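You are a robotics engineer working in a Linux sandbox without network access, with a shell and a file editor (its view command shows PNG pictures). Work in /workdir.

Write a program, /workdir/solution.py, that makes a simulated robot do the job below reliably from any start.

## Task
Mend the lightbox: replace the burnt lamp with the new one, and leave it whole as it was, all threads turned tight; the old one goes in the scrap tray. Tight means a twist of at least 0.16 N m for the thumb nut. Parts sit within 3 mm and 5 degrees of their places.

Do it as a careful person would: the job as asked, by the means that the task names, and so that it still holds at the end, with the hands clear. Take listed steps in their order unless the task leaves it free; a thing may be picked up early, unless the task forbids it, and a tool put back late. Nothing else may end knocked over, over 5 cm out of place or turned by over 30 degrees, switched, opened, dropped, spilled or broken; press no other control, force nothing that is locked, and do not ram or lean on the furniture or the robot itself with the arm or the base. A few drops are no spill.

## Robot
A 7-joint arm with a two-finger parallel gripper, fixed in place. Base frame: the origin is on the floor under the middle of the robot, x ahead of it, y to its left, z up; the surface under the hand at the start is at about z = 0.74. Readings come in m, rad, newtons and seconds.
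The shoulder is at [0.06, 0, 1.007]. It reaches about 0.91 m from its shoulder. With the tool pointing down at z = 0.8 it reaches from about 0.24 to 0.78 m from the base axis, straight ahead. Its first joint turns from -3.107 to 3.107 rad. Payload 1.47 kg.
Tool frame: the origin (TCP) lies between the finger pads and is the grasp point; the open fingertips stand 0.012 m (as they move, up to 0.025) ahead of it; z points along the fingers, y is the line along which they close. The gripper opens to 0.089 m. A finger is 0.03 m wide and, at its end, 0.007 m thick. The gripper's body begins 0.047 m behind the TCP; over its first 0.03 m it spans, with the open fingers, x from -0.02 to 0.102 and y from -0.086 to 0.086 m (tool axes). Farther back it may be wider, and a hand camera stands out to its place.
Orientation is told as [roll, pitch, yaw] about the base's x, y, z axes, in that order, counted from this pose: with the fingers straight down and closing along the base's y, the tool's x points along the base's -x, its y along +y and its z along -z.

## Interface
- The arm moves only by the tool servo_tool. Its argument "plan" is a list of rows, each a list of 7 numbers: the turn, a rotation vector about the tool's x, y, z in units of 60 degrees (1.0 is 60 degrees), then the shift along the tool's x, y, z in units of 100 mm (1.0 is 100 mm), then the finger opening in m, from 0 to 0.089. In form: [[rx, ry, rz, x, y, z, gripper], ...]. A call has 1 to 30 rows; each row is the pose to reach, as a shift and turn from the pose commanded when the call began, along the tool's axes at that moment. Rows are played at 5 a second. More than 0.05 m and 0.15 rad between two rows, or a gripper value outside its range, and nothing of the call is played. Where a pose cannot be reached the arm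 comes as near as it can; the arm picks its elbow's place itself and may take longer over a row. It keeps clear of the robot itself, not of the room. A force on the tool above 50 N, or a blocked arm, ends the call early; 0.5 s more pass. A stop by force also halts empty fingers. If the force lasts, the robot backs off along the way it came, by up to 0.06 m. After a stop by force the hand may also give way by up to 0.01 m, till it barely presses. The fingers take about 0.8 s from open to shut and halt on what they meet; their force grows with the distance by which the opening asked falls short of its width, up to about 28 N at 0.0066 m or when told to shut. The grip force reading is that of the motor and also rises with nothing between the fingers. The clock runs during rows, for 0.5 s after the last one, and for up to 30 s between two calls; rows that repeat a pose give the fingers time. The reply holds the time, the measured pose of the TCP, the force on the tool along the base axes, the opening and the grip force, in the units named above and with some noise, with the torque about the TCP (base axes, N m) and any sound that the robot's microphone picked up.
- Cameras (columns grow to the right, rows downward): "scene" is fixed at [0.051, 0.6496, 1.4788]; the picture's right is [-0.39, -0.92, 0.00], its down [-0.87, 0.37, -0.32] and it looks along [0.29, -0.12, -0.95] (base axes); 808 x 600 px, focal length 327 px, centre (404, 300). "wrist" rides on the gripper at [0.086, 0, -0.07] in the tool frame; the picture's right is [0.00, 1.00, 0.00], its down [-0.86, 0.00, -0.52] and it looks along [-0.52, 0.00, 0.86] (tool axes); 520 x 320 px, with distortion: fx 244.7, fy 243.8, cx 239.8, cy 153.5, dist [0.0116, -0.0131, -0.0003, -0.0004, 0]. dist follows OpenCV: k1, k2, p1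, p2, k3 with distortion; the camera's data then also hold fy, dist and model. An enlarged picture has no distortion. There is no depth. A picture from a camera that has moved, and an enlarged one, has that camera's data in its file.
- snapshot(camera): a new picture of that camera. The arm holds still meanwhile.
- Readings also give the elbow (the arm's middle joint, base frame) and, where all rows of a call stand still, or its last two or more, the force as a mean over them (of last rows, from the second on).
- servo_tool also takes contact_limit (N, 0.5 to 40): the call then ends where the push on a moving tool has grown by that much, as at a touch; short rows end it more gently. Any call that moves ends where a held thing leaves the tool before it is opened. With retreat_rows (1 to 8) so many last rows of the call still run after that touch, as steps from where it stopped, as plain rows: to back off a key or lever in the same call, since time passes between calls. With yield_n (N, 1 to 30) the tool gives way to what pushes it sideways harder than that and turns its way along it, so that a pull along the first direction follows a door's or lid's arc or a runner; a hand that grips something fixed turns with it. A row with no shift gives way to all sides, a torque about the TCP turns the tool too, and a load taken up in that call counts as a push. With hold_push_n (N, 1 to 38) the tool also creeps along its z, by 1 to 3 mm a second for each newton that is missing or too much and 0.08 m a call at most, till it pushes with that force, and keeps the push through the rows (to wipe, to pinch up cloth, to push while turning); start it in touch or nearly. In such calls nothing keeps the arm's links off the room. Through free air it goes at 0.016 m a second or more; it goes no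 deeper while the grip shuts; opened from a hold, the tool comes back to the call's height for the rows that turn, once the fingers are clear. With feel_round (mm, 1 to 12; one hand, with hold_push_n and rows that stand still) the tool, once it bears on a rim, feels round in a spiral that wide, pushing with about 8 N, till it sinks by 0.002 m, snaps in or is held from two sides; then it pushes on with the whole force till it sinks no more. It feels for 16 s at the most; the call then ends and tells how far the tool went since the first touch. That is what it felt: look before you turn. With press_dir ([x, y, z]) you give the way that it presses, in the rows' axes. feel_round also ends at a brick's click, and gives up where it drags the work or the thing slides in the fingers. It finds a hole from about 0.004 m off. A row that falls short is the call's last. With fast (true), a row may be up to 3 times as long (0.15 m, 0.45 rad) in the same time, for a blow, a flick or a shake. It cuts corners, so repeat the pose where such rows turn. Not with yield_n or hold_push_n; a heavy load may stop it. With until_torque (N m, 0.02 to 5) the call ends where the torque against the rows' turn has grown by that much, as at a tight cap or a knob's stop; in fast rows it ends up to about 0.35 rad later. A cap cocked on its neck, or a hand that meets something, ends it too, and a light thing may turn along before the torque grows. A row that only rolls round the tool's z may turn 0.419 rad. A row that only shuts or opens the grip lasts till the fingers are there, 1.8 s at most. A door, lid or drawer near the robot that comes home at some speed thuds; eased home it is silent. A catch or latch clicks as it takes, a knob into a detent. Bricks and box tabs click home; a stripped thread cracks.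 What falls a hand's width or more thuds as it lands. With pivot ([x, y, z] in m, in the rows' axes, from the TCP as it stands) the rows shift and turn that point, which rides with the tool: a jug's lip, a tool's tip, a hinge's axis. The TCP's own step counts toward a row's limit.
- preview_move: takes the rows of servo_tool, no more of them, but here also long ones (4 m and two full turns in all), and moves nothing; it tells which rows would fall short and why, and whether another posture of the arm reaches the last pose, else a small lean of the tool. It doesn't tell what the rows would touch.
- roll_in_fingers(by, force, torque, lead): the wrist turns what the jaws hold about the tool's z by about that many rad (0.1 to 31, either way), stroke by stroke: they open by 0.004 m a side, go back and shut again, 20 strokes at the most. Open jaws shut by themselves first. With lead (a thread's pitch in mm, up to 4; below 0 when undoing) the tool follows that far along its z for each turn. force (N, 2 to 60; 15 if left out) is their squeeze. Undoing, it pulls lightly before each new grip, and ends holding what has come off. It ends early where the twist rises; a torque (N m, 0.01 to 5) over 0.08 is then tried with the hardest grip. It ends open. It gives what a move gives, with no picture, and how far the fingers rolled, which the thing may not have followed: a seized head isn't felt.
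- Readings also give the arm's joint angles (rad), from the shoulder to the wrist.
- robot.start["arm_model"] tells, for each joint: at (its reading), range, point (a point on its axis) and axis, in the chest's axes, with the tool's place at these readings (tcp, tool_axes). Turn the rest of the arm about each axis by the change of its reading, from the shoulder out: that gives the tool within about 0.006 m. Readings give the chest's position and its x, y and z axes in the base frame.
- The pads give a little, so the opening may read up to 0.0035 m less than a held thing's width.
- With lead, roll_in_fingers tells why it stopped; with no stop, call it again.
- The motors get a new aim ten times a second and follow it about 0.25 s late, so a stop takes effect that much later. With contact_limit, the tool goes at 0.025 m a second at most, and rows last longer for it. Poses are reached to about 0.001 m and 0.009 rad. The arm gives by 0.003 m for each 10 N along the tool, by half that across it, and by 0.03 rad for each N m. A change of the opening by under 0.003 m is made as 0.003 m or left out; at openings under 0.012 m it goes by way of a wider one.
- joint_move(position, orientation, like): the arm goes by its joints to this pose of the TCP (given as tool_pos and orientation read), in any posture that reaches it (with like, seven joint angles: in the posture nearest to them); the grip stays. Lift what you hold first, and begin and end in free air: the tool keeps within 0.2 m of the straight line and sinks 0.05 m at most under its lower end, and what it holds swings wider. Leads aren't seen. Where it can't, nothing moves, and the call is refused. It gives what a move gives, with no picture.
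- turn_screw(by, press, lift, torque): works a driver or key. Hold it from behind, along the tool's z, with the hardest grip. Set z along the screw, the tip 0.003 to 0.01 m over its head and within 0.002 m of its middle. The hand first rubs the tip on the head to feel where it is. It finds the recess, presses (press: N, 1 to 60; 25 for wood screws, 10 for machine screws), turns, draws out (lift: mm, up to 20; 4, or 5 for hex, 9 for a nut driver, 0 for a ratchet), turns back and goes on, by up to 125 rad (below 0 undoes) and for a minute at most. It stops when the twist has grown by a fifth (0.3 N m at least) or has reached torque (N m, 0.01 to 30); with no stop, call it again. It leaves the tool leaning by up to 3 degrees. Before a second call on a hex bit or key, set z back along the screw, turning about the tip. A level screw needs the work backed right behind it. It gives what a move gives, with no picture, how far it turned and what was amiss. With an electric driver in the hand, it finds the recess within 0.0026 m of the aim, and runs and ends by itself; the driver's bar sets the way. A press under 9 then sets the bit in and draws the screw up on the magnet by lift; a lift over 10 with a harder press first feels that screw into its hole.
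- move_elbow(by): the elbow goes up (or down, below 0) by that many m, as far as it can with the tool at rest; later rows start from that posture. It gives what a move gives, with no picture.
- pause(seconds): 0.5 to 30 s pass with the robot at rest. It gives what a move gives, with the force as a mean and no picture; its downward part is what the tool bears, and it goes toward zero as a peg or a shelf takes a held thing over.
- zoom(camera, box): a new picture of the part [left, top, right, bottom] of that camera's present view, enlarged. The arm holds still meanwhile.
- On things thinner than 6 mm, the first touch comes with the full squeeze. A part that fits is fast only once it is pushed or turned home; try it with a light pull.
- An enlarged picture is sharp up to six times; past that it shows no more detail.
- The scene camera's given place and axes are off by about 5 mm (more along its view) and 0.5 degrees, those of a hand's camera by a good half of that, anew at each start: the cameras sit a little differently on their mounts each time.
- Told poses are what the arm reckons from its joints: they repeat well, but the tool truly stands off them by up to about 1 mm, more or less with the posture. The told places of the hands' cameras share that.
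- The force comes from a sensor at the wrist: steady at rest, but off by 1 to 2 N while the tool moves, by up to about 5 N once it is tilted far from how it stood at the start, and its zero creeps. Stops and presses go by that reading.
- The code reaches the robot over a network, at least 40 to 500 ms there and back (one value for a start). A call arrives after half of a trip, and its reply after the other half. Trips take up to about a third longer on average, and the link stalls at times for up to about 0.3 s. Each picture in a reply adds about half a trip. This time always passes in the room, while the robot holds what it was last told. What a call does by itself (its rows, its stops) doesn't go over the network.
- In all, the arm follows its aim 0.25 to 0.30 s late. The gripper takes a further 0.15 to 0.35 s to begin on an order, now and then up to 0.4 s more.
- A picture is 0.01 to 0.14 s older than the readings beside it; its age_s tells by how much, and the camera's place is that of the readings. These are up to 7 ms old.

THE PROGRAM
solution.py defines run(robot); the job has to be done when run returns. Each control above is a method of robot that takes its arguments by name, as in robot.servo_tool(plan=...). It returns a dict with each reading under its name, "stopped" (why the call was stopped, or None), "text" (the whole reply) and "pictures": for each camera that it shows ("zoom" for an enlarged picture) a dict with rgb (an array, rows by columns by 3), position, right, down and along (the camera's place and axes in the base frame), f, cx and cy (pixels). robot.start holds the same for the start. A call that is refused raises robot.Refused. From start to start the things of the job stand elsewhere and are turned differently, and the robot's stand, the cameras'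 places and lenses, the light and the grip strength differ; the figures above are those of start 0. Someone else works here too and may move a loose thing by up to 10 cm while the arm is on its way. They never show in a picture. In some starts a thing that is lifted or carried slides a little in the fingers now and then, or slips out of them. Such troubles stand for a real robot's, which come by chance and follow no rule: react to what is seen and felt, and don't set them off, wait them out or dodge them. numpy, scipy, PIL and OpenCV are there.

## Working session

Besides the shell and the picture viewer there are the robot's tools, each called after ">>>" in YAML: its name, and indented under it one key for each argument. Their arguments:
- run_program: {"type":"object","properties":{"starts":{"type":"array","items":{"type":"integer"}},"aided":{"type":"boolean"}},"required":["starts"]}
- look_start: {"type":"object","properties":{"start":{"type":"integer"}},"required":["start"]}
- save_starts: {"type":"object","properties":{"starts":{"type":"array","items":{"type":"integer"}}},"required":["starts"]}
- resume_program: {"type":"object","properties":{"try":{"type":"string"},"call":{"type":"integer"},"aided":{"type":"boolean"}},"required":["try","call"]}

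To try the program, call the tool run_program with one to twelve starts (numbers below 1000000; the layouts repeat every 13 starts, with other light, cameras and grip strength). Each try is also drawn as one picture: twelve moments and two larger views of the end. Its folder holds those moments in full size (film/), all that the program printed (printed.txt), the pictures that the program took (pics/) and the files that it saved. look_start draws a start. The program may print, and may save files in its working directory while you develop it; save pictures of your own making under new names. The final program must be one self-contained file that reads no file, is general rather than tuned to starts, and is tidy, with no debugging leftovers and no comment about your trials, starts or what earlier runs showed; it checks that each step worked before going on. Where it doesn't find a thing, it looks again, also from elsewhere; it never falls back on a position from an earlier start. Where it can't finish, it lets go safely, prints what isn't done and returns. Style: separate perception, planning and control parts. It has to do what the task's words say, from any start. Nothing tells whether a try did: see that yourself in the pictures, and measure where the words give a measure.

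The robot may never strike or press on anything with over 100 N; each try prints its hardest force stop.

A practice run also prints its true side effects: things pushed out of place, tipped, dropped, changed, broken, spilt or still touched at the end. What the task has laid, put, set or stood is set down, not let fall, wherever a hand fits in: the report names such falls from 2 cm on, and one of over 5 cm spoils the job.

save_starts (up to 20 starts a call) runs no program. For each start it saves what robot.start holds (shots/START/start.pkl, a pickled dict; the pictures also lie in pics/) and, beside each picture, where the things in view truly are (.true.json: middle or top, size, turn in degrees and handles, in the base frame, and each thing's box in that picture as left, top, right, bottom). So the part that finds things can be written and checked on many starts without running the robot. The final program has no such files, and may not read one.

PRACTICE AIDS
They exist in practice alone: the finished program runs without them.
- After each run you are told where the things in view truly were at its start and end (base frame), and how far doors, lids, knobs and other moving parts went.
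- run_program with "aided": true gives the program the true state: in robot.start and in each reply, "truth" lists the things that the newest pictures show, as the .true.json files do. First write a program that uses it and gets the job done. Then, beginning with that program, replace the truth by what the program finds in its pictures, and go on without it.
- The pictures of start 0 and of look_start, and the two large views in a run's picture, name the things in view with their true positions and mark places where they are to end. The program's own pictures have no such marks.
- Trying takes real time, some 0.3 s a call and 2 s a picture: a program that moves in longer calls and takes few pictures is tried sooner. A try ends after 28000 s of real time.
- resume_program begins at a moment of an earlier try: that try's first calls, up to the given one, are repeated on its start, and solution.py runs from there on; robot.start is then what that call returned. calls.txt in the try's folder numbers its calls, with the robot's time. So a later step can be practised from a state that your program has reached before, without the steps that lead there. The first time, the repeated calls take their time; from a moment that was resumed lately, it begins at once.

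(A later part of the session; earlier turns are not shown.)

>>> run_program:
  starts: [13,14,15,16,17,18,19,20,21,22,23,24]
  aided: true

```text
start 13: the program ran to its end; ended at 1613 s after 481 calls; force stops 0; side effects: none; picture: runs/023_start13/film.png
truly, at the start (base frame, m): lightbox housing middle [0.442, 0.549, 0.768], turned -14.0 degrees; new lamp middle [0.673, 0.468, 0.75], turned -91.0 degrees; sign face middle [0.442, 0.549, 0.765], turned -14.0 degrees; face frame middle [0.442, 0.549, 0.779], turned -14.0 degrees; thumb nut middle [0.339, 0.575, 0.791], turned -14.0 degrees; thumb nut middle [0.545, 0.524, 0.791], turned -14.0 degrees; scrap tray top [0.225, 0.518, 0.744], turned 0.0 degrees; scrap tray middle [0.225, 0.518, 0.752], turned 0.0 degrees; brown mailer right inner wall middle [0.044, 0.462, 0.741], turned to 0.0 degrees (shut 90.0, open 0.0); brown mailer right wall top middle [0.01, 0.462, 0.741], turned to 0.0 degrees (shut 90.0, open 0.0); brown mailer right outer wall middle [-0.025, 0.463, 0.741], turned to 0.0 degrees (shut 90.0, open 0.0); brown mailer right front ear middle [-0.033, 0.371, 0.741], turned to -0.0 degrees (shut 90.0, open 0.0); brown mailer right back ear middle [-0.032, 0.554, 0.741], turned to 0.0 degrees (shut 90.0, open 0.0); brown mailer right lid wing middle [-0.044, 0.648, 0.741], turned to 0.0 degrees (shut 90.0, open 0.0); brown mailer middle [-0.16, 0.463, 0.741], turned 0.0 degrees; brown mailer front wall middle [-0.16, 0.37, 0.741], turned to 0.0 degrees (shut 90.0, open 0.0)
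truly, at the end (base frame, m): lightbox housing middle [0.441, 0.51, 0.768], turned -14.0 degrees; new lamp middle [0.13, 0.49, 0.749], turned -90.0 degrees; sign face middle [0.421, 0.4, 0.749], turned -20.0 degrees; face frame middle [0.171, 0.351, 0.745], turned 0.0 degrees; thumb nut middle [0.072, 0.58, 0.747], turned 11.0 degrees; thumb nut middle [0.612, 0.36, 0.747], turned 28.0 degrees; burnt lamp middle [0.226, 0.519, 0.754], turned 90.0 degrees; scrap tray top [0.225, 0.518, 0.744], turned 0.0 degrees; brown mailer right inner wall middle [0.044, 0.462, 0.741], turned to 0.0 degrees (shut 90.0, open 0.0); brown mailer right wall top middle [0.01, 0.462, 0.741], turned to 0.0 degrees (shut 90.0, open 0.0); scrap tray middle [0.225, 0.518, 0.752], turned 0.0 degrees; brown mailer right outer wall middle [-0.025, 0.463, 0.741], turned to 0.0 degrees (shut 90.0, open 0.0); brown mailer right front ear middle [-0.033, 0.371, 0.741], turned to -0.0 degrees (shut 90.0, open 0.0); brown mailer right back ear middle [-0.032, 0.554, 0.741], turned to 0.0 degrees (shut 90.0, open 0.0); brown mailer right lid wing middle [-0.044, 0.648, 0.741], turned to 0.0 degrees (shut 90.0, open 0.0); brown mailer middle [-0.16, 0.463, 0.741], turned 0.0 degrees
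truly, parts that move: brown mailer right inner wall turns from 90 (shut) to 0 (open) degrees: 0 at the start, 0 to 0 on the way, 0 at the end; brown mailer right wall top turns from 90 (shut) to 0 (open) degrees: 0 at the start, 0 to 0 on the way, 0 at the end; brown mailer right outer wall turns from 90 (shut) to 0 (open) degrees: 0 at the start, 0 to 0 on the way, 0 at the end; brown mailer right front ear turns from 90 (shut) to 0 (open) degrees: -0 at the start, -0 to -0 on the way, -0 at the end; brown mailer right back ear turns from 90 (shut) to 0 (open) degrees: 0 at the start, 0 to 0 on the way, 0 at the end; brown mailer right lid wing turns from 90 (shut) to 0 (open) degrees: 0 at the start, 0 to 0 on the way, 0 at the end; brown mailer front wall turns from 90 (shut) to 0 (open) degrees: 0 at the start, 0 to 0 on the way, 0 at the end; brown mailer back wall turns from 90 (shut) to 0 (open) degrees: -0 at the start, -0 to -0 on the way, -0 at the end
Mishap: it slipped out of the fingers
Mishap: the fingers did not get the new lamp
Mishap: the new lamp does not go on
Not done (the new lamp does not go on): put in the new lamp; put on the face; put on the frame; tighten the first nut; tighten the second nut; put the lightbox back
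calls 481 sim 1612.7 real 2620

start 14: the program ran to its end; ended at 1122 s after 415 calls; force stops 0; side effects: none; picture: runs/023_start14/film.png
truly, at the start (base frame, m): lightbox housing middle [0.631, 0.099, 0.768], turned -20.0 degrees; new lamp middle [0.845, 0.035, 0.75], turned -155.0 degrees; sign face middle [0.631, 0.099, 0.765], turned -20.0 degrees; face frame middle [0.631, 0.099, 0.779], turned -20.0 degrees; thumb nut middle [0.532, 0.136, 0.791], turned -20.0 degrees; thumb nut middle [0.731, 0.063, 0.791], turned -20.0 degrees; scrap tray top [0.455, 0.278, 0.744], turned -45.0 degrees; scrap tray middle [0.455, 0.278, 0.752], turned -45.0 degrees; brown mailer right inner wall middle [0.288, 0.367, 0.741], turned to 0.0 degrees (shut 90.0, open 0.0); brown mailer right wall top middle [0.263, 0.391, 0.741], turned to 0.0 degrees (shut 90.0, open 0.0); brown mailer right outer wall middle [0.239, 0.415, 0.741], turned to 0.0 degrees (shut 90.0, open 0.0); brown mailer right back ear middle [0.298, 0.486, 0.741], turned to 0.0 degrees (shut 90.0, open 0.0)
truly, at the end (base frame, m): lightbox housing middle [0.629, 0.1, 0.768], turned -20.0 degrees; sign face middle [0.628, 0.101, 0.765], turned -20.0 degrees; face frame middle [0.629, 0.1, 0.779], turned -20.0 degrees; thumb nut middle [0.529, 0.136, 0.791], turned -24.0 degrees; thumb nut middle [0.729, 0.065, 0.791], turned -15.0 degrees; burnt lamp middle [0.453, 0.279, 0.754], turned 45.0 degrees; scrap tray top [0.455, 0.278, 0.744], turned -45.0 degrees; scrap tray middle [0.455, 0.278, 0.752], turned -45.0 degrees
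truly, parts that move: brown mailer right inner wall turns from 90 (shut) to 0 (open) degrees: 0 at the start, 0 to 0 on the way, 0 at the end; brown mailer right wall top turns from 90 (shut) to 0 (open) degrees: 0 at the start, 0 to 0 on the way, 0 at the end; brown mailer right outer wall turns from 90 (shut) to 0 (open) degrees: 0 at the start, 0 to 0 on the way, 0 at the end; brown mailer right back ear turns from 90 (shut) to 0 (open) degrees: 0 at the start, 0 to 0 on the way, 0 at the end; brown mailer right lid wing turns from 90 (shut) to 0 (open) degrees: 0 at the start, 0 to 0 on the way, 0 at the end; brown mailer lid turns from 90 (shut) to 0 (open) degrees: -0 at the start, -0 to -0 on the way, -0 at the end; brown mailer back wall turns from 90 (shut) to 0 (open) degrees: -0 at the start, -0 to -0 on the way, -0 at the end; brown mailer right front ear turns from 90 (shut) to 0 (open) degrees: -0 at the start, -0 to -0 on the way, -0 at the end
Mishap: the scrap tray is not to be seen
The lightbox is mended.
calls 415 sim 1122.0 real 1910

start 15: the program ran to its end; ended at 836 s after 291 calls; force stops 0; side effects: none; picture: runs/023_start15/film.png
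truly, at the start (base frame, m): lightbox housing middle [0.712, 0.123, 0.768], turned -5.0 degrees; new lamp middle [0.64, -0.059, 0.75], turned 149.0 degrees; sign face middle [0.712, 0.123, 0.765], turned -5.0 degrees; face frame middle [0.712, 0.123, 0.779], turned -5.0 degrees; thumb nut middle [0.606, 0.132, 0.791], turned -5.0 degrees; thumb nut middle [0.818, 0.114, 0.791], turned -5.0 degrees; scrap tray top [0.49, 0.243, 0.744], turned -45.0 degrees; scrap tray middle [0.49, 0.243, 0.752], turned -45.0 degrees; brown mailer right inner wall middle [0.323, 0.331, 0.741], turned to 0.0 degrees (shut 90.0, open 0.0); brown mailer right wall top middle [0.299, 0.355, 0.741], turned to 0.0 degrees (shut 90.0, open 0.0); brown mailer right front ear middle [0.204, 0.321, 0.741], turned to -0.0 degrees (shut 90.0, open 0.0); brown mailer right outer wall middle [0.274, 0.38, 0.741], turned to 0.0 degrees (shut 90.0, open 0.0); brown mailer right back ear middle [0.333, 0.45, 0.741], turned to 0.0 degrees (shut 90.0, open 0.0)
truly, at the end (base frame, m): lightbox housing middle [0.635, 0.101, 0.768], turned -5.0 degrees; sign face middle [0.635, 0.102, 0.765], turned -5.0 degrees; face frame middle [0.521, 0.073, 0.763], turned -24.0 degrees; thumb nut middle [0.605, 0.193, 0.747], turned 26.0 degrees; thumb nut middle [0.655, 0.012, 0.747], turned 32.0 degrees; burnt lamp middle [0.49, 0.242, 0.754], turned 45.0 degrees; scrap tray top [0.49, 0.243, 0.744], turned -45.0 degrees; scrap tray middle [0.49, 0.243, 0.752], turned -45.0 degrees; brown mailer right inner wall middle [0.323, 0.331, 0.741], turned to 0.0 degrees (shut 90.0, open 0.0); brown mailer right wall top middle [0.299, 0.355, 0.741], turned to 0.0 degrees (shut 90.0, open 0.0); brown mailer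 right outer wall middle [0.274, 0.38, 0.741], turned to 0.0 degrees (shut 90.0, open 0.0); brown mailer right front ear middle [0.204, 0.321, 0.741], turned to -0.0 degrees (shut 90.0, open 0.0); brown mailer right back ear middle [0.333, 0.45, 0.741], turned to 0.0 degrees (shut 90.0, open 0.0)
truly, parts that move: brown mailer right inner wall turns from 90 (shut) to 0 (open) degrees: 0 at the start, 0 to 0 on the way, 0 at the end; brown mailer right wall top turns from 90 (shut) to 0 (open) degrees: 0 at the start, 0 to 0 on the way, 0 at the end; brown mailer right front ear turns from 90 (shut) to 0 (open) degrees: -0 at the start, -0 to -0 on the way, -0 at the end; brown mailer right outer wall turns from 90 (shut) to 0 (open) degrees: 0 at the start, 0 to 0 on the way, 0 at the end; brown mailer right back ear turns from 90 (shut) to 0 (open) degrees: 0 at the start, 0 to 0 on the way, 0 at the end; brown mailer right lid wing turns from 90 (shut) to 0 (open) degrees: 0 at the start, 0 to 0 on the way, 0 at the end; brown mailer back wall turns from 90 (shut) to 0 (open) degrees: -0 at the start, -0 to -0 on the way, -0 at the end; brown mailer lid turns from 90 (shut) to 0 (open) degrees: -0 at the start, -0 to -0 on the way, -0 at the end
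Mishap: it slipped out of the fingers
Mishap: the face frame is not to be seen
Not done (the face frame is not to be seen): put on the frame; tighten the first nut; tighten the second nut; put the lightbox back
calls 291 sim 835.6 real 1359

start 16: the program ran to its end; ended at 1001 s after 350 calls; force stops 0; side effects: none; picture: runs/023_start16/film.png
truly, at the start (base frame, m): lightbox housing middle [0.643, 0.233, 0.768], turned -81.0 degrees; new lamp middle [0.722, 0.03, 0.75], turned -154.0 degrees; sign face middle [0.643, 0.233, 0.765], turned -81.0 degrees; face frame middle [0.643, 0.233, 0.779], turned -81.0 degrees; thumb nut middle [0.626, 0.337, 0.791], turned -81.0 degrees; thumb nut middle [0.66, 0.128, 0.791], turned -81.0 degrees; scrap tray top [0.384, 0.349, 0.744], turned -45.0 degrees; scrap tray middle [0.384, 0.349, 0.752], turned -45.0 degrees; brown mailer right inner wall middle [0.217, 0.437, 0.741], turned to 0.0 degrees (shut 90.0, open 0.0)
truly, at the end (base frame, m): lightbox housing middle [0.647, 0.231, 0.768], turned -81.0 degrees; sign face middle [0.646, 0.23, 0.765], turned -81.0 degrees; face frame middle [0.646, 0.231, 0.779], turned -81.0 degrees; thumb nut middle [0.631, 0.336, 0.791], turned -79.0 degrees; thumb nut middle [0.663, 0.126, 0.791], turned -74.0 degrees; burnt lamp middle [0.381, 0.349, 0.754], turned -135.0 degrees; scrap tray top [0.384, 0.349, 0.744], turned -45.0 degrees; scrap tray middle [0.384, 0.349, 0.752], turned -45.0 degrees; brown mailer right inner wall middle [0.217, 0.437, 0.741], turned to 0.0 degrees (shut 90.0, open 0.0)
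truly, parts that move: brown mailer right inner wall turns from 90 (shut) to 0 (open) degrees: 0 at the start, 0 to 0 on the way, 0 at the end; brown mailer right back ear turns from 90 (shut) to 0 (open) degrees: 0 at the start, 0 to 0 on the way, 0 at the end; brown mailer right wall top turns from 90 (shut) to 0 (open) degrees: 0 at the start, 0 to 0 on the way, 0 at the end; brown mailer right lid wing turns from 90 (shut) to 0 (open) degrees: 0 at the start, 0 to 0 on the way, 0 at the end; brown mailer right outer wall turns from 90 (shut) to 0 (open) degrees: 0 at the start, 0 to 0 on the way, 0 at the end; brown mailer right front ear turns from 90 (shut) to 0 (open) degrees: -0 at the start, -0 to -0 on the way, -0 at the end; brown mailer back wall turns from 90 (shut) to 0 (open) degrees: -0 at the start, -0 to -0 on the way, -0 at the end; brown mailer lid turns from 90 (shut) to 0 (open) degrees: -0 at the start, -0 to -0 on the way, -0 at the end
Mishap: it slipped out of the fingers
The lightbox is mended.
calls 350 sim 1000.9 real 1714

start 17: the program ran to its end; ended at 2132 s after 676 calls; force stops 0; side effects: none; picture: runs/023_start17/film.png
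truly, at the start (base frame, m): lightbox housing middle [0.709, 0.06, 0.768], turned 0.0 degrees; new lamp middle [0.886, -0.097, 0.75], turned 68.0 degrees; sign face middle [0.709, 0.06, 0.765], turned 0.0 degrees; face frame middle [0.709, 0.06, 0.779], turned 0.0 degrees; thumb nut middle [0.603, 0.06, 0.791], turned 0.0 degrees; thumb nut middle [0.815, 0.06, 0.791], turned 0.0 degrees; scrap tray top [0.525, 0.207, 0.744], turned -45.0 degrees; brown mailer right front ear middle [0.239, 0.285, 0.741], turned to -0.0 degrees (shut 90.0, open 0.0); brown mailer right outer wall middle [0.309, 0.345, 0.741], turned to 0.0 degrees (shut 90.0, open 0.0); brown mailer right wall top middle [0.334, 0.32, 0.741], turned to 0.0 degrees (shut 90.0, open 0.0); brown mailer right inner wall middle [0.358, 0.296, 0.741], turned to 0.0 degrees (shut 90.0, open 0.0); brown mailer front wall middle [0.148, 0.375, 0.741], turned to 0.0 degrees (shut 90.0, open 0.0); brown mailer middle [0.214, 0.44, 0.741], turned -45.0 degrees; brown mailer right back ear middle [0.369, 0.415, 0.741], turned to 0.0 degrees (shut 90.0, open 0.0); brown mailer back wall middle [0.28, 0.506, 0.741], turned to -0.0 degrees (shut 90.0, open 0.0); brown mailer right lid wing middle [0.427, 0.49, 0.741], turned to 0.0 degrees (shut 90.0, open 0.0)
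truly, at the end (base frame, m): lightbox housing middle [0.709, 0.06, 0.768], turned 0.0 degrees; sign face middle [0.709, 0.06, 0.765], turned 0.0 degrees; face frame middle [0.71, 0.06, 0.779], turned 0.0 degrees; thumb nut middle [0.603, 0.06, 0.791], turned -14.0 degrees; thumb nut middle [0.815, 0.059, 0.791], turned 3.0 degrees; burnt lamp middle [0.524, 0.209, 0.754], turned 45.0 degrees; scrap tray top [0.525, 0.207, 0.744], turned -45.0 degrees; scrap tray middle [0.525, 0.207, 0.752], turned -45.0 degrees; brown mailer right inner wall middle [0.358, 0.296, 0.741], turned to 0.0 degrees (shut 90.0, open 0.0); brown mailer right wall top middle [0.334, 0.32, 0.741], turned to 0.0 degrees (shut 90.0, open 0.0); brown mailer right outer wall middle [0.309, 0.345, 0.741], turned to 0.0 degrees (shut 90.0, open 0.0); brown mailer right front ear middle [0.239, 0.285, 0.741], turned to -0.0 degrees (shut 90.0, open 0.0)
truly, parts that move: brown mailer right front ear turns from 90 (shut) to 0 (open) degrees: -0 at the start, -0 to -0 on the way, -0 at the end; brown mailer right outer wall turns from 90 (shut) to 0 (open) degrees: 0 at the start, 0 to 0 on the way, 0 at the end; brown mailer right wall top turns from 90 (shut) to 0 (open) degrees: 0 at the start, 0 to 0 on the way, 0 at the end; brown mailer right inner wall turns from 90 (shut) to 0 (open) degrees: 0 at the start, 0 to 0 on the way, 0 at the end; brown mailer front wall turns from 90 (shut) to 0 (open) degrees: 0 at the start, 0 to 0 on the way, 0 at the end; brown mailer right back ear turns from 90 (shut) to 0 (open) degrees: 0 at the start, 0 to 0 on the way, 0 at the end; brown mailer back wall turns from 90 (shut) to 0 (open) degrees: -0 at the start, -0 to -0 on the way, -0 at the end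; brown mailer right lid wing turns from 90 (shut) to 0 (open) degrees: 0 at the start, 0 to 0 on the way, 0 at the end
Mishap: the thumb nut does not sit right
The lightbox is mended.
calls 676 sim 2131.7 real 3604

start 18: the program ran to its end; ended at 1019 s after 378 calls; force stops 0; side effects: none; picture: runs/023_start18/film.png
truly, at the start (base frame, m): lightbox housing middle [0.698, 0.063, 0.768], turned 19.0 degrees; new lamp middle [0.838, -0.027, 0.75], turned -120.0 degrees; sign face middle [0.698, 0.063, 0.765], turned 19.0 degrees; face frame middle [0.698, 0.063, 0.779], turned 19.0 degrees; thumb nut middle [0.598, 0.029, 0.791], turned 19.0 degrees; thumb nut middle [0.799, 0.097, 0.791], turned 19.0 degrees; scrap tray top [0.561, 0.243, 0.744], turned -45.0 degrees
truly, at the end (base frame, m): lightbox housing middle [0.699, 0.063, 0.768], turned 19.0 degrees; sign face middle [0.698, 0.063, 0.765], turned 19.0 degrees; face frame middle [0.699, 0.063, 0.779], turned 19.0 degrees; thumb nut middle [0.598, 0.029, 0.791], turned 7.0 degrees; thumb nut middle [0.799, 0.096, 0.791], turned 46.0 degrees; burnt lamp middle [0.562, 0.242, 0.754], turned 45.0 degrees; scrap tray top [0.561, 0.243, 0.744], turned -45.0 degrees; scrap tray middle [0.561, 0.243, 0.752], turned -45.0 degrees; brown mailer right inner wall middle [0.394, 0.331, 0.741], turned to 0.0 degrees (shut 90.0, open 0.0); brown mailer right wall top middle [0.369, 0.355, 0.741], turned to 0.0 degrees (shut 90.0, open 0.0); brown mailer right front ear middle [0.274, 0.321, 0.741], turned to -0.0 degrees (shut 90.0, open 0.0); brown mailer right outer wall middle [0.345, 0.38, 0.741], turned to 0.0 degrees (shut 90.0, open 0.0)
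truly, parts that move: brown mailer right inner wall turns from 90 (shut) to 0 (open) degrees: 0 at the start, 0 to 0 on the way, 0 at the end; brown mailer right wall top turns from 90 (shut) to 0 (open) degrees: 0 at the start, 0 to 0 on the way, 0 at the end; brown mailer right back ear turns from 90 (shut) to 0 (open) degrees: 0 at the start, 0 to 0 on the way, 0 at the end; brown mailer right outer wall turns from 90 (shut) to 0 (open) degrees: 0 at the start, 0 to 0 on the way, 0 at the end; brown mailer right lid wing turns from 90 (shut) to 0 (open) degrees: 0 at the start, 0 to 0 on the way, 0 at the end; brown mailer right front ear turns from 90 (shut) to 0 (open) degrees: -0 at the start, -0 to -0 on the way, -0 at the end; brown mailer back wall turns from 90 (shut) to 0 (open) degrees: -0 at the start, -0 to -0 on the way, -0 at the end; brown mailer front wall turns from 90 (shut) to 0 (open) degrees: 0 at the start, 0 to 0 on the way, 0 at the end
Mishap: the arm was stopped: stopped in row 4: the held thing left the tool; the commanded pose is now the measured one
Mishap: it slipped out of the fingers
The lightbox is mended.
calls 378 sim 1019.1 real 1669

start 19: the program ran to its end; ended at 1253 s after 457 calls; force stops 0; side effects: none; picture: runs/023_start19/film.png
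truly, at the start (base frame, m): lightbox housing middle [0.553, 0.182, 0.768], turned -34.0 degrees; new lamp middle [0.75, 0.223, 0.75], turned -81.0 degrees; sign face middle [0.553, 0.182, 0.765], turned -34.0 degrees; face frame middle [0.553, 0.182, 0.779], turned -34.0 degrees; thumb nut middle [0.465, 0.241, 0.791], turned -34.0 degrees; thumb nut middle [0.641, 0.122, 0.791], turned -34.0 degrees; scrap tray top [0.455, 0.419, 0.744], turned -45.0 degrees; scrap tray middle [0.455, 0.419, 0.752], turned -45.0 degrees; brown mailer right inner wall middle [0.287, 0.508, 0.741], turned to 0.0 degrees (shut 90.0, open 0.0); brown mailer right wall top middle [0.263, 0.532, 0.741], turned to 0.0 degrees (shut 90.0, open 0.0); brown mailer right outer wall middle [0.239, 0.557, 0.741], turned to 0.0 degrees (shut 90.0, open 0.0); brown mailer right front ear middle [0.168, 0.497, 0.741], turned to -0.0 degrees (shut 90.0, open 0.0); brown mailer right back ear middle [0.298, 0.627, 0.741], turned to 0.0 degrees (shut 90.0, open 0.0)
truly, at the end (base frame, m): lightbox housing middle [0.552, 0.181, 0.768], turned -34.0 degrees; sign face middle [0.553, 0.181, 0.765], turned -34.0 degrees; face frame middle [0.552, 0.18, 0.779], turned -33.0 degrees; thumb nut middle [0.464, 0.239, 0.791], turned -32.0 degrees; thumb nut middle [0.64, 0.122, 0.791], turned 168.0 degrees; burnt lamp middle [0.454, 0.419, 0.754], turned 45.0 degrees; scrap tray top [0.455, 0.419, 0.744], turned -45.0 degrees; scrap tray middle [0.455, 0.419, 0.752], turned -45.0 degrees
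truly, parts that move: brown mailer right inner wall turns from 90 (shut) to 0 (open) degrees: 0 at the start, 0 to 0 on the way, 0 at the end; brown mailer right wall top turns from 90 (shut) to 0 (open) degrees: 0 at the start, 0 to 0 on the way, 0 at the end; brown mailer right outer wall turns from 90 (shut) to 0 (open) degrees: 0 at the start, 0 to 0 on the way, 0 at the end; brown mailer right front ear turns from 90 (shut) to 0 (open) degrees: -0 at the start, -0 to -0 on the way, -0 at the end; brown mailer right back ear turns from 90 (shut) to 0 (open) degrees: 0 at the start, 0 to 0 on the way, 0 at the end; brown mailer right lid wing turns from 90 (shut) to 0 (open) degrees: 0 at the start, 0 to 0 on the way, 0 at the end; brown mailer back wall turns from 90 (shut) to 0 (open) degrees: -0 at the start, -0 to -0 on the way, -0 at the end; brown mailer front wall turns from 90 (shut) to 0 (open) degrees: 0 at the start, 0 to 0 on the way, 0 at the end
Mishap: the thumb nut does not sit right
The lightbox is mended.
calls 457 sim 1252.8 real 2174

start 20: the program ran to its end; ended at 1035 s after 364 calls; force stops 0; side effects: none; picture: runs/023_start20/film.png
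truly, at the start (base frame, m): lightbox housing middle [0.728, -0.108, 0.768], turned -63.0 degrees; new lamp middle [0.909, -0.006, 0.75], turned 22.0 degrees; sign face middle [0.728, -0.108, 0.765], turned -63.0 degrees; face frame middle [0.728, -0.108, 0.779], turned -63.0 degrees; thumb nut middle [0.68, -0.014, 0.791], turned -63.0 degrees; thumb nut middle [0.777, -0.202, 0.791], turned -63.0 degrees; scrap tray top [0.557, 0.096, 0.744], turned 123.0 degrees
truly, at the end (base frame, m): lightbox housing middle [0.727, -0.107, 0.768], turned -63.0 degrees; sign face middle [0.727, -0.106, 0.765], turned -63.0 degrees; face frame middle [0.727, -0.107, 0.779], turned -63.0 degrees; thumb nut middle [0.679, -0.013, 0.791], turned -61.0 degrees; thumb nut middle [0.776, -0.202, 0.791], turned 105.0 degrees; burnt lamp middle [0.557, 0.098, 0.754], turned 33.0 degrees; scrap tray top [0.557, 0.096, 0.744], turned 123.0 degrees; scrap tray middle [0.557, 0.096, 0.752], turned 123.0 degrees
truly, parts that move: brown mailer right inner wall turns from 90 (shut) to 0 (open) degrees: 0 at the start, 0 to 0 on the way, 0 at the end; brown mailer right wall top turns from 90 (shut) to 0 (open) degrees: 0 at the start, 0 to 0 on the way, 0 at the end; brown mailer right back ear turns from 90 (shut) to 0 (open) degrees: 0 at the start, 0 to 0 on the way, 0 at the end; brown mailer right outer wall turns from 90 (shut) to 0 (open) degrees: 0 at the start, 0 to 0 on the way, 0 at the end; brown mailer right lid wing turns from 90 (shut) to 0 (open) degrees: 0 at the start, 0 to 0 on the way, 0 at the end; brown mailer right front ear turns from 90 (shut) to 0 (open) degrees: -0 at the start, -0 to -0 on the way, -0 at the end; brown mailer back wall turns from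 90 (shut) to 0 (open) degrees: -0 at the start, -0 to -0 on the way, -0 at the end; brown mailer front wall turns from 90 (shut) to 0 (open) degrees: 0 at the start, 0 to 0 on the way, 0 at the end
The lightbox is mended.
calls 364 sim 1034.8 real 1864

start 21: the program ran to its end; ended at 992 s after 360 calls; force stops 0; side effects: none; picture: runs/023_start21/film.png
truly, at the start (base frame, m): lightbox housing middle [0.318, 0.603, 0.768], turned 17.0 degrees; new lamp middle [0.378, 0.408, 0.75], turned -14.0 degrees; sign face middle [0.318, 0.603, 0.765], turned 17.0 degrees; face frame middle [0.318, 0.603, 0.779], turned 17.0 degrees; thumb nut middle [0.217, 0.571, 0.791], turned 17.0 degrees; thumb nut middle [0.419, 0.635, 0.791], turned 17.0 degrees; scrap tray top [0.068, 0.531, 0.744], turned 169.0 degrees
truly, at the end (base frame, m): lightbox housing middle [0.318, 0.603, 0.768], turned 17.0 degrees; sign face middle [0.318, 0.603, 0.765], turned 17.0 degrees; face frame middle [0.318, 0.603, 0.779], turned 17.0 degrees; thumb nut middle [0.217, 0.572, 0.791], turned -157.0 degrees; thumb nut middle [0.42, 0.635, 0.791], turned 32.0 degrees; burnt lamp middle [0.066, 0.532, 0.754], turned 79.0 degrees; scrap tray top [0.068, 0.531, 0.744], turned 169.0 degrees; scrap tray middle [0.068, 0.531, 0.752], turned 169.0 degrees; leaflet middle [0.246, 0.822, 0.873], turned -7.0 degrees
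truly, parts that move: brown mailer right inner wall turns from 90 (shut) to 0 (open) degrees: 0 at the start, 0 to 0 on the way, 0 at the end; brown mailer right wall top turns from 90 (shut) to 0 (open) degrees: 0 at the start, 0 to 0 on the way, 0 at the end; brown mailer right back ear turns from 90 (shut) to 0 (open) degrees: 0 at the start, 0 to 0 on the way, 0 at the end; brown mailer right outer wall turns from 90 (shut) to 0 (open) degrees: 0 at the start, 0 to 0 on the way, 0 at the end; brown mailer right lid wing turns from 90 (shut) to 0 (open) degrees: 0 at the start, 0 to 0 on the way, 0 at the end; brown mailer right front ear turns from 90 (shut) to 0 (open) degrees: -0 at the start, -0 to -0 on the way, -0 at the end; brown mailer back wall turns from 90 (shut) to 0 (open) degrees: -0 at the start, -0 to -0 on the way, -0 at the end; brown mailer front wall turns from 90 (shut) to 0 (open) degrees: 0 at the start, 0 to 0 on the way, 0 at the end
The lightbox is mended.
calls 360 sim 992.3 real 1631

start 22: the program ran to its end; ended at 1057 s after 391 calls; force stops 0; side effects: none; picture: runs/023_start22/film.png
truly, at the start (base frame, m): lightbox housing middle [0.749, 0.144, 0.768], turned -46.0 degrees; new lamp middle [0.895, -0.066, 0.75], turned 28.0 degrees; sign face middle [0.749, 0.144, 0.765], turned -46.0 degrees; face frame middle [0.749, 0.144, 0.779], turned -46.0 degrees; thumb nut middle [0.676, 0.221, 0.791], turned -46.0 degrees; thumb nut middle [0.823, 0.067, 0.791], turned -46.0 degrees; scrap tray top [0.561, 0.243, 0.744], turned -45.0 degrees; scrap tray middle [0.561, 0.243, 0.752], turned -45.0 degrees; brown mailer right inner wall middle [0.394, 0.331, 0.741], turned to 0.0 degrees (shut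 90.0, open 0.0); brown mailer right wall top middle [0.369, 0.355, 0.741], turned to 0.0 degrees (shut 90.0, open 0.0); brown mailer right front ear middle [0.274, 0.321, 0.741], turned to -0.0 degrees (shut 90.0, open 0.0); brown mailer right outer wall middle [0.345, 0.38, 0.741], turned to 0.0 degrees (shut 90.0, open 0.0); brown mailer right back ear middle [0.404, 0.45, 0.741], turned to 0.0 degrees (shut 90.0, open 0.0)
truly, at the end (base frame, m): lightbox housing middle [0.672, 0.044, 0.768], turned -47.0 degrees; new lamp middle [0.411, 0.254, 0.75], turned 21.0 degrees; sign face middle [0.581, 0.005, 0.749], turned -50.0 degrees; face frame middle [0.542, 0.444, 0.745], turned 70.0 degrees; thumb nut middle [0.672, 0.174, 0.747], turned -17.0 degrees; thumb nut middle [0.402, 0.195, 0.747], turned -10.0 degrees; burnt lamp middle [0.56, 0.246, 0.754], turned 45.0 degrees; scrap tray top [0.561, 0.243, 0.744], turned -45.0 degrees; brown mailer right inner wall middle [0.394, 0.331, 0.741], turned to 0.0 degrees (shut 90.0, open 0.0); brown mailer right wall top middle [0.369, 0.355, 0.741], turned to 0.0 degrees (shut 90.0, open 0.0); scrap tray middle [0.561, 0.243, 0.752], turned -45.0 degrees; brown mailer right outer wall middle [0.345, 0.38, 0.741], turned to 0.0 degrees (shut 90.0, open 0.0); brown mailer right front ear middle [0.274, 0.321, 0.741], turned to -0.0 degrees (shut 90.0, open 0.0); brown mailer right back ear middle [0.404, 0.45, 0.741], turned to 0.0 degrees (shut 90.0, open 0.0); brown mailer right lid wing middle [0.462, 0.525, 0.741], turned to 0.0 degrees (shut 90.0, open 0.0); brown mailer middle [0.249, 0.476, 0.741], turned -45.0 degrees
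truly, parts that move: brown mailer right inner wall turns from 90 (shut) to 0 (open) degrees: 0 at the start, 0 to 0 on the way, 0 at the end; brown mailer right wall top turns from 90 (shut) to 0 (open) degrees: 0 at the start, 0 to 0 on the way, 0 at the end; brown mailer right front ear turns from 90 (shut) to 0 (open) degrees: -0 at the start, -0 to -0 on the way, -0 at the end; brown mailer right outer wall turns from 90 (shut) to 0 (open) degrees: 0 at the start, 0 to 0 on the way, 0 at the end; brown mailer right back ear turns from 90 (shut) to 0 (open) degrees: 0 at the start, 0 to 0 on the way, 0 at the end; brown mailer right lid wing turns from 90 (shut) to 0 (open) degrees: 0 at the start, 0 to 0 on the way, 0 at the end; brown mailer back wall turns from 90 (shut) to 0 (open) degrees: -0 at the start, -0 to -0 on the way, -0 at the end; brown mailer front wall turns from 90 (shut) to 0 (open) degrees: 0 at the start, 0 to 0 on the way, 0 at the end
Mishap: the arm was stopped: stopped in row 5: the held thing left the tool; the commanded pose is now the measured one
Mishap: it slipped out of the fingers
Mishap: the fingers did not get the burnt lamp
Mishap: a pose was out of reach
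Not done (a pose was out of reach): put in the new lamp; put on the face; put on the frame; tighten the first nut; tighten the second nut; put the lightbox back
calls 391 sim 1056.5 real 1799

start 23: the program ran to its end; ended at 1070 s after 389 calls; force stops 0; side effects: none; picture: runs/023_start23/film.png
truly, at the start (base frame, m): lightbox housing middle [0.644, -0.085, 0.768], turned -29.0 degrees; new lamp middle [0.718, 0.078, 0.75], turned 79.0 degrees; sign face middle [0.644, -0.085, 0.765], turned -29.0 degrees; face frame middle [0.644, -0.085, 0.779], turned -29.0 degrees; thumb nut middle [0.551, -0.034, 0.791], turned -29.0 degrees; thumb nut middle [0.736, -0.136, 0.791], turned -29.0 degrees; scrap tray top [0.607, 0.207, 0.744], turned 127.0 degrees; brown mailer right inner wall middle [0.323, 0.331, 0.741], turned to 0.0 degrees (shut 90.0, open 0.0); brown mailer right wall top middle [0.299, 0.355, 0.741], turned to 0.0 degrees (shut 90.0, open 0.0); brown mailer right back ear middle [0.333, 0.45, 0.741], turned to 0.0 degrees (shut 90.0, open 0.0); brown mailer right outer wall middle [0.274, 0.38, 0.741], turned to 0.0 degrees (shut 90.0, open 0.0); brown mailer right lid wing middle [0.391, 0.525, 0.741], turned to 0.0 degrees (shut 90.0, open 0.0); brown mailer right front ear middle [0.204, 0.321, 0.741], turned to -0.0 degrees (shut 90.0, open 0.0); brown mailer back wall middle [0.244, 0.541, 0.741], turned to -0.0 degrees (shut 90.0, open 0.0); brown mailer middle [0.179, 0.476, 0.741], turned -45.0 degrees; scrap tray middle [0.607, 0.207, 0.752], turned 127.0 degrees
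truly, at the end (base frame, m): lightbox housing middle [0.643, -0.085, 0.768], turned -29.0 degrees; sign face middle [0.643, -0.085, 0.765], turned -29.0 degrees; face frame middle [0.643, -0.086, 0.779], turned -29.0 degrees; thumb nut middle [0.55, -0.034, 0.791], turned -27.0 degrees; thumb nut middle [0.736, -0.137, 0.791], turned -30.0 degrees; burnt lamp middle [0.607, 0.21, 0.754], turned 37.0 degrees; scrap tray top [0.607, 0.207, 0.744], turned 127.0 degrees; scrap tray middle [0.607, 0.207, 0.752], turned 127.0 degrees
truly, parts that move: brown mailer right inner wall turns from 90 (shut) to 0 (open) degrees: 0 at the start, 0 to 0 on the way, 0 at the end; brown mailer right wall top turns from 90 (shut) to 0 (open) degrees: 0 at the start, 0 to 0 on the way, 0 at the end; brown mailer right back ear turns from 90 (shut) to 0 (open) degrees: 0 at the start, 0 to 0 on the way, 0 at the end; brown mailer right outer wall turns from 90 (shut) to 0 (open) degrees: 0 at the start, 0 to 0 on the way, 0 at the end; brown mailer right lid wing turns from 90 (shut) to 0 (open) degrees: 0 at the start, 0 to 0 on the way, 0 at the end; brown mailer right front ear turns from 90 (shut) to 0 (open) degrees: -0 at the start, -0 to -0 on the way, -0 at the end; brown mailer back wall turns from 90 (shut) to 0 (open) degrees: -0 at the start, -0 to -0 on the way, -0 at the end; brown mailer front wall turns from 90 (shut) to 0 (open) degrees: 0 at the start, 0 to 0 on the way, 0 at the end
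Mishap: the lightbox has been moved out of easy reach
The lightbox is mended.
calls 389 sim 1070.3 real 1904

start 24: the program ran to its end; ended at 992 s after 337 calls; force stops 0; side effects: none; picture: runs/023_start24/film.png
truly, at the start (base frame, m): lightbox housing middle [0.637, 0.187, 0.768], turned -65.0 degrees; new lamp middle [0.527, 0.045, 0.75], turned 33.0 degrees; sign face middle [0.637, 0.187, 0.765], turned -65.0 degrees; face frame middle [0.637, 0.187, 0.779], turned -65.0 degrees; thumb nut middle [0.592, 0.282, 0.791], turned -65.0 degrees; thumb nut middle [0.682, 0.091, 0.791], turned -65.0 degrees; scrap tray top [0.384, 0.349, 0.744], turned -45.0 degrees; brown mailer right inner wall middle [0.217, 0.437, 0.741], turned to 0.0 degrees (shut 90.0, open 0.0); brown mailer right wall top middle [0.193, 0.462, 0.741], turned to 0.0 degrees (shut 90.0, open 0.0); brown mailer right outer wall middle [0.168, 0.486, 0.741], turned to 0.0 degrees (shut 90.0, open 0.0); brown mailer right back ear middle [0.227, 0.556, 0.741], turned to 0.0 degrees (shut 90.0, open 0.0); brown mailer right front ear middle [0.098, 0.427, 0.741], turned to -0.0 degrees (shut 90.0, open 0.0); scrap tray middle [0.384, 0.349, 0.752], turned -45.0 degrees; brown mailer right lid wing middle [0.285, 0.631, 0.741], turned to 0.0 degrees (shut 90.0, open 0.0); brown mailer middle [0.072, 0.582, 0.741], turned -45.0 degrees; brown mailer back wall middle [0.138, 0.648, 0.741], turned to -0.0 degrees (shut 90.0, open 0.0)
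truly, at the end (base frame, m): lightbox housing middle [0.636, 0.184, 0.768], turned -65.0 degrees; sign face middle [0.636, 0.185, 0.765], turned -65.0 degrees; face frame middle [0.636, 0.185, 0.779], turned -65.0 degrees; thumb nut middle [0.591, 0.28, 0.791], turned -57.0 degrees; thumb nut middle [0.681, 0.088, 0.791], turned -43.0 degrees; burnt lamp middle [0.378, 0.354, 0.754], turned 46.0 degrees; scrap tray top [0.384, 0.349, 0.744], turned -45.0 degrees; scrap tray middle [0.384, 0.349, 0.752], turned -45.0 degrees; leaflet middle [0.753, 0.41, 0.873], turned -54.0 degrees
truly, parts that move: brown mailer right inner wall turns from 90 (shut) to 0 (open) degrees: 0 at the start, 0 to 0 on the way, 0 at the end; brown mailer right wall top turns from 90 (shut) to 0 (open) degrees: 0 at the start, 0 to 0 on the way, 0 at the end; brown mailer right outer wall turns from 90 (shut) to 0 (open) degrees: 0 at the start, 0 to 0 on the way, 0 at the end; brown mailer right back ear turns from 90 (shut) to 0 (open) degrees: 0 at the start, 0 to 0 on the way, 0 at the end; brown mailer right front ear turns from 90 (shut) to 0 (open) degrees: -0 at the start, -0 to -0 on the way, -0 at the end; brown mailer right lid wing turns from 90 (shut) to 0 (open) degrees: 0 at the start, 0 to 0 on the way, 0 at the end; brown mailer back wall turns from 90 (shut) to 0 (open) degrees: -0 at the start, -0 to -0 on the way, -0 at the end; brown mailer front wall turns from 90 (shut) to 0 (open) degrees: 0 at the start, 0 to 0 on the way, 0 at the end
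The lightbox is mended.
calls 337 sim 992.3 real 1707
```

```bash
cd /workdir; cat dev/lg.py; for s in 13 15 22 16 18; do echo == $s; grep -n -B1 '!!\|PRINT' runs/023_start$s/log.txt | cut -c1-220 | head -40; done
```

```text
"""lg.py RUN FROM TO [v]: compact log between call numbers; v also lists moves."""
import sys,re,glob
d=glob.glob('/workdir/runs/%s'%sys.argv[1].replace('_','_start'))[0]; a,b=int(sys.argv[2]),int(sys.argv[3]); v=len(sys.argv)>4
n=0; last={}
for l in open(d+'/log.txt'):
    l=l.rstrip(); m=re.match(r'#(\d+)',l)
    if m: n=int(m[1])
    if l.startswith('    T '):
        items=[x.strip() for x in l[6:].split(';')]; cur=set(items)
        new=[x for x in items if x not in last]; last.update({x:1 for x in items})
        if a<=n<=b and new: print(n,'T','; '.join(new).replace(' 0.',' .'))
        continue
    if not a<=n<=b or 'aimerr' in l or l.startswith('> look') or l.startswith('> square') or 'snap' in l or l.startswith('PRINT'): continue
    if m:
        if v:
            k=re.match(r'#\d+ (\w+) (\d+) (\{.*\})? ?t \S+ (\[.*?\]) (\[.*?\]) F (\[.*?\]) M (\[.*?\]) g (\S+) \S+ q3,7 \S+ (\S+) ?(.*)',l)
            print(n,k[1][0]+k[2],re.sub(r"[{}' ]|contact_limi|until_",'',k[3] or ''),k[4].replace(' ','').replace('0.','.'),'F'+k[6].replace(' ',''),'M'+k[7].replace(' ','').replace('0.','.'),k[8],re.sub(r': the force on.*','',k[10])[:90])
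        continue
    l=re.sub(r'\s+',' ',l).replace("'","").replace(', ]',']').replace(' 0.',' .').replace('(0.','(.')
    if l.startswith(' = find_in_hand'): continue
    print(n,re.sub(r' \S+s ?$','',l))
== 13
348-#196 servo 28  t 600.2 [0.608, 0.4695, 0.8456] [-0.023, 0.447, -1.639] F [-0.1, 0.3, 0.1] M [-0.05, 0.0, 0.02] g 0.0 22.6 q3,7 0.506 -0.92 ['stopped in row 7: the held thing left the tool; the commanded pose is now t
349:!! set_down it slipped out of the fingers
350:!! park it slipped out of the fingers
351:!! fetch it slipped out of the fingers
352:!! install it slipped out of the fingers
353:PRINT Mishap: it slipped out of the fingers
--
382-#208 servo 2  t 633.3 [0.636, 0.4678, 0.7703] [0.0, 0.304, -1.442] F [-0.08, 0.05, 0.19] M [0.0, -0.02, 0.02] g 0.034 0.0 q3,7 0.415 -1.075 
383:!! reach_down the fingers did not get the new lamp
384:!! fetch the fingers did not get the new lamp
385:!! install the fingers did not get the new lamp
386:PRINT Mishap: the fingers did not get the new lamp
--
497-#250 servo 5  t 794.1 [0.4504, 0.5092, 0.7997] [-0.002, -0.024, 2.892] F [-0.16, -0.08, -0.56] M [0.02, 0.0, 0.0] g 0.0199 28.2 q3,7 0.01 1.15 
498:!! insert the new lamp does not go on
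499:!! install the new lamp does not go on
500:PRINT Mishap: the new lamp does not go on
--
607-#294 servo 5  t 952.7 [0.4493, 0.5095, 0.7994] [-0.002, 0.01, 2.896] F [-0.04, 0.17, -0.47] M [-0.04, 0.0, 0.0] g 0.0199 27.6 q3,7 0.026 1.185 
608:!! insert the new lamp does not go on
609:!! install the new lamp does not go on
610:PRINT Mishap: the new lamp does not go on
--
716-#337 servo 4  t 1106.5 [0.4489, 0.5083, 0.7983] [0.0, -0.03, 2.888] F [-0.04, 0.12, -0.57] M [0.01, -0.05, 0.0] g 0.0199 28.3 q3,7 0.052 1.168 
717:!! insert the new lamp does not go on
718:!! install the new lamp does not go on
719:PRINT Mishap: the new lamp does not go on
--
826-#381 servo 5  t 1264.1 [0.4494, 0.5083, 0.7984] [-0.002, 0.014, 2.894] F [-0.01, 0.0, -0.58] M [0.01, 0.01, 0.0] g 0.0199 27.4 q3,7 0.047 1.201 
827:!! insert the new lamp does not go on
828:!! install the new lamp does not go on
829:PRINT Mishap: the new lamp does not go on
--
940-#429 servo 5  t 1430.4 [0.4489, 0.5089, 0.7977] [0.0, 0.0, 2.901] F [0.05, 0.03, -0.7] M [0.0, -0.04, 0.0] g 0.0199 27.8 q3,7 0.056 1.187 
941:!! insert the new lamp does not go on
942:!! install the new lamp does not go on
943:PRINT Mishap: the new lamp does not go on
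--
1049-#472 servo 5  t 1586.0 [0.4492, 0.5096, 0.798] [-0.002, 0.0, 2.892] F [0.14, 0.05, -0.9] M [0.02, -0.05, -0.02] g 0.0199 27.8 q3,7 0.058 1.196 
1050:!! insert the new lamp does not go on
== 15
440-#233 servo 25  t 604.0 [0.5474, 0.0944, 0.8346] [-0.002, 0.001, -2.852] F [0.3, -0.2, -0.1] M [0.02, 0.03, 0.0] g 0.0 9.2 q3,7 0.014 -0.096 ['stopped in row 14: the held thing left the tool; the commanded pose is now
441:!! locate it slipped out of the fingers
442:!! insert it slipped out of the fingers
443:!! install it slipped out of the fingers
444:PRINT Mishap: it slipped out of the fingers
--
469-   = find_astray face frame  0.39 (0.4969 0.2034 0.7442 y-133.30 t4.80) 10.9s 
470:!! search the face frame is not to be seen
471:!! recover the face frame is not to be seen
472:PRINT Mishap: the face frame is not to be seen
--
496-   = find_astray face frame  0.42 (0.4956 0.2048 0.7519 y-127.49 t3.28) 10.7s 
497:!! search the face frame is not to be seen
498:!! recover the face frame is not to be seen
499:PRINT Mishap: the face frame is not to be seen
--
523-   = find_astray face frame  0.39 (0.4993 0.2007 0.7493 y-132.43 t5.33) 10.5s 
524:!! search the face frame is not to be seen
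525:!! recover the face frame is not to be seen
526:PRINT Mishap: the face frame is not to be seen
--
550-   = find_astray face frame  0.41 (0.4959 0.2029 0.7435 y-134.41 t5.10) 10.6s 
551:!! search the face frame is not to be seen
552:!! recover the face frame is not to be seen
553:PRINT Mishap: the face frame is not to be seen
--
577-   = find_astray face frame  0.41 (0.4968 0.2028 0.7447 y-134.35 t5.20) 9.6s 
578:!! search the face frame is not to be seen
579:!! recover the face frame is not to be seen
580:PRINT Mishap: the face frame is not to be seen
--
604-   = find_astray face frame  0.39 (0.5004 0.2002 0.7511 y-131.15 t4.70) 10.9s 
605:!! search the face frame is not to be seen
606:!! recover the face frame is not to be seen
607:PRINT Mishap: the face frame is not to be seen
--
631-   = find_astray face frame  0.41 (0.4967 0.2027 0.7446 y-135.13 t5.40) 10.5s 
632:!! search the face frame is not to be seen
633:!! recover the face frame is not to be seen
634:PRINT Mishap: the face frame is not to be seen
== 22
265-#164 servo 10  t 482.5 [0.6807, 0.0343, 0.8095] [-0.002, 0.002, 2.326] F [0.1, -0.5, -0.2] M [0.07, 0.01, 0.01] g 0.0091 2.4 q3,7 0.017 0.878 ['stopped in row 5: the held thing left the tool; the commanded pose is no
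266:!! lift the arm was stopped: stopped in row 5: the held thing left the tool; the commanded pose is now the measured one
267:!! remove the arm was stopped: stopped in row 5: the held thing left the tool; the commanded pose is now the measured one
268:PRINT Mishap: the arm was stopped: stopped in row 5: the held thing left the tool; the commanded pose is now the measured one
--
272-#165 servo 11  t 486.2 [0.5901, -0.0063, 0.8373] [-0.001, -0.002, 2.273] F [-0.41, -0.16, -0.38] M [0.01, -0.06, 0.01] g 0.0 21.9 q3,7 -0.01 0.852 
273:!! set_down it slipped out of the fingers
274:!! park it slipped out of the fingers
275:!! remove it slipped out of the fingers
276:PRINT Mishap: it slipped out of the fingers
--
312-#180 servo 12  t 534.0 [0.6691, 0.0291, 0.8383] [-0.003, -0.002, 2.32] F [-0.1, 0.1, -0.2] M [-0.01, -0.04, 0.01] g 0.0 6.5 q3,7 -0.049 0.846 ['stopped in row 4: the held thing left the tool; the commanded pose is no
313:!! set_down it slipped out of the fingers
314:!! park it slipped out of the fingers
315:!! remove it slipped out of the fingers
316:PRINT Mishap: it slipped out of the fingers
--
371-#205 servo 20  t 595.8 [0.6463, 0.0897, 0.8449] [-0.002, 0.002, 2.606] F [-0.4, 0.2, -0.2] M [-0.04, -0.08, 0.01] g 0.0 21.2 q3,7 -0.017 0.681 ['stopped in row 6: the held thing left the tool; the commanded pose is n
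372:!! locate it slipped out of the fingers
373:!! scrap it slipped out of the fingers
374:!! remove it slipped out of the fingers
375:PRINT Mishap: it slipped out of the fingers
--
406-#219 servo 2  t 639.0 [0.6645, 0.0353, 0.7963] [-0.004, 0.009, 2.327] F [-0.56, -0.17, 0.05] M [0.0, -0.09, 0.0] g 0.034 0.1 q3,7 -0.115 0.82 
407:!! reach_down the fingers did not get the burnt lamp
408:!! recover the fingers did not get the burnt lamp
409:PRINT Mishap: the fingers did not get the burnt lamp
--
544-#271 servo 23  t 771.9 [0.6151, 0.1205, 0.8454] [0.0, 0.005, 2.419] F [-0.3, 0.0, -0.9] M [-0.01, -0.06, 0.01] g 0.0181 28.5 q3,7 0.501 -2.072 ['out of reach, approached as far as the arm can: row 13 (row 13: the arm
545:!! locate a pose was out of reach
546:!! insert a pose was out of reach
547:!! install a pose was out of reach
548:PRINT Mishap: a pose was out of reach
--
585-#287 servo 23  t 809.8 [0.6139, 0.1232, 0.8438] [0.002, 0.002, 2.43] F [-0.5, -0.2, -0.6] M [0.02, -0.1, 0.0] g 0.0181 28.5 q3,7 0.459 -2.089 ['out of reach, approached as far as the arm can: row 13 (row 13: the arm 
586:!! locate a pose was out of reach
587:!! insert a pose was out of reach
588:!! install a pose was out of reach
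589:PRINT Mishap: a pose was out of reach
--
== 16
431-#225 servo 19  t 609.6 [0.4684, 0.4912, 0.834] [0.0, 0.0, -2.777] F [0.2, -0.1, 0.3] M [0.0, 0.02, 0.03] g 0.0 5.5 q3,7 0.182 0.592 ['stopped in row 5: the held thing left the tool; the commanded pose is now the meas
432:!! locate it slipped out of the fingers
433:!! insert it slipped out of the fingers
434:!! install it slipped out of the fingers
435:PRINT Mishap: it slipped out of the fingers
--
661-   = find_near lightbox 0.012 0.91 (0.6478 0.2316 0.7409 y98.16 t0.02) 0.3s 
662:PRINT The lightbox is mended.
--
664-#350 servo 18  t 1000.9 [0.4614, 0.2022, 1.0009] [0.0, 0.0, -2.679] F [0.04, 0.77, 0.18] M [-0.14, 0.04, 0.0] g 0.0887 0.2 q3,7 0.346 -0.024 
665:PRINT calls 350 sim 1000.9 real 1714
== 18
427-#227 servo 16  t 586.3 [0.7068, 0.0405, 0.837] [-0.005, 0.002, -2.84] F [0.4, -0.1, 0.2] M [0.01, 0.06, 0.02] g 0.0212 2.2 q3,7 -0.246 -0.349 ['stopped in row 4: the held thing left the tool; the commanded pose is no
428:!! locate the arm was stopped: stopped in row 4: the held thing left the tool; the commanded pose is now the measured one
429:!! insert the arm was stopped: stopped in row 4: the held thing left the tool; the commanded pose is now the measured one
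430:!! install the arm was stopped: stopped in row 4: the held thing left the tool; the commanded pose is now the measured one
431:PRINT Mishap: the arm was stopped: stopped in row 4: the held thing left the tool; the commanded pose is now the measured one
--
436-#228 servo 8  t 589.2 [0.721, 0.016, 0.8366] [-0.005, 0.0, -2.964] F [0.35, 0.17, 0.1] M [-0.03, 0.05, 0.0] g 0.0 14.7 q3,7 -0.265 -0.267 
437:!! set_down it slipped out of the fingers
438:!! park it slipped out of the fingers
439:!! remove it slipped out of the fingers
440:!! install it slipped out of the fingers
441:PRINT Mishap: it slipped out of the fingers
--
726-   = find_near lightbox 0.012 0.91 (0.6980 0.0627 0.7407 y18.43 t0.02) 0.3s 
727:PRINT The lightbox is mended.
--
729-#378 servo 17  t 1019.1 [0.507, 0.0527, 0.9999] [0.0, 0.004, -3.016] F [0.36, 0.72, -0.29] M [-0.13, 0.09, 0.0] g 0.0889 0.0 q3,7 0.049 -0.012 
730:PRINT calls 378 sim 1019.1 real 1669
```

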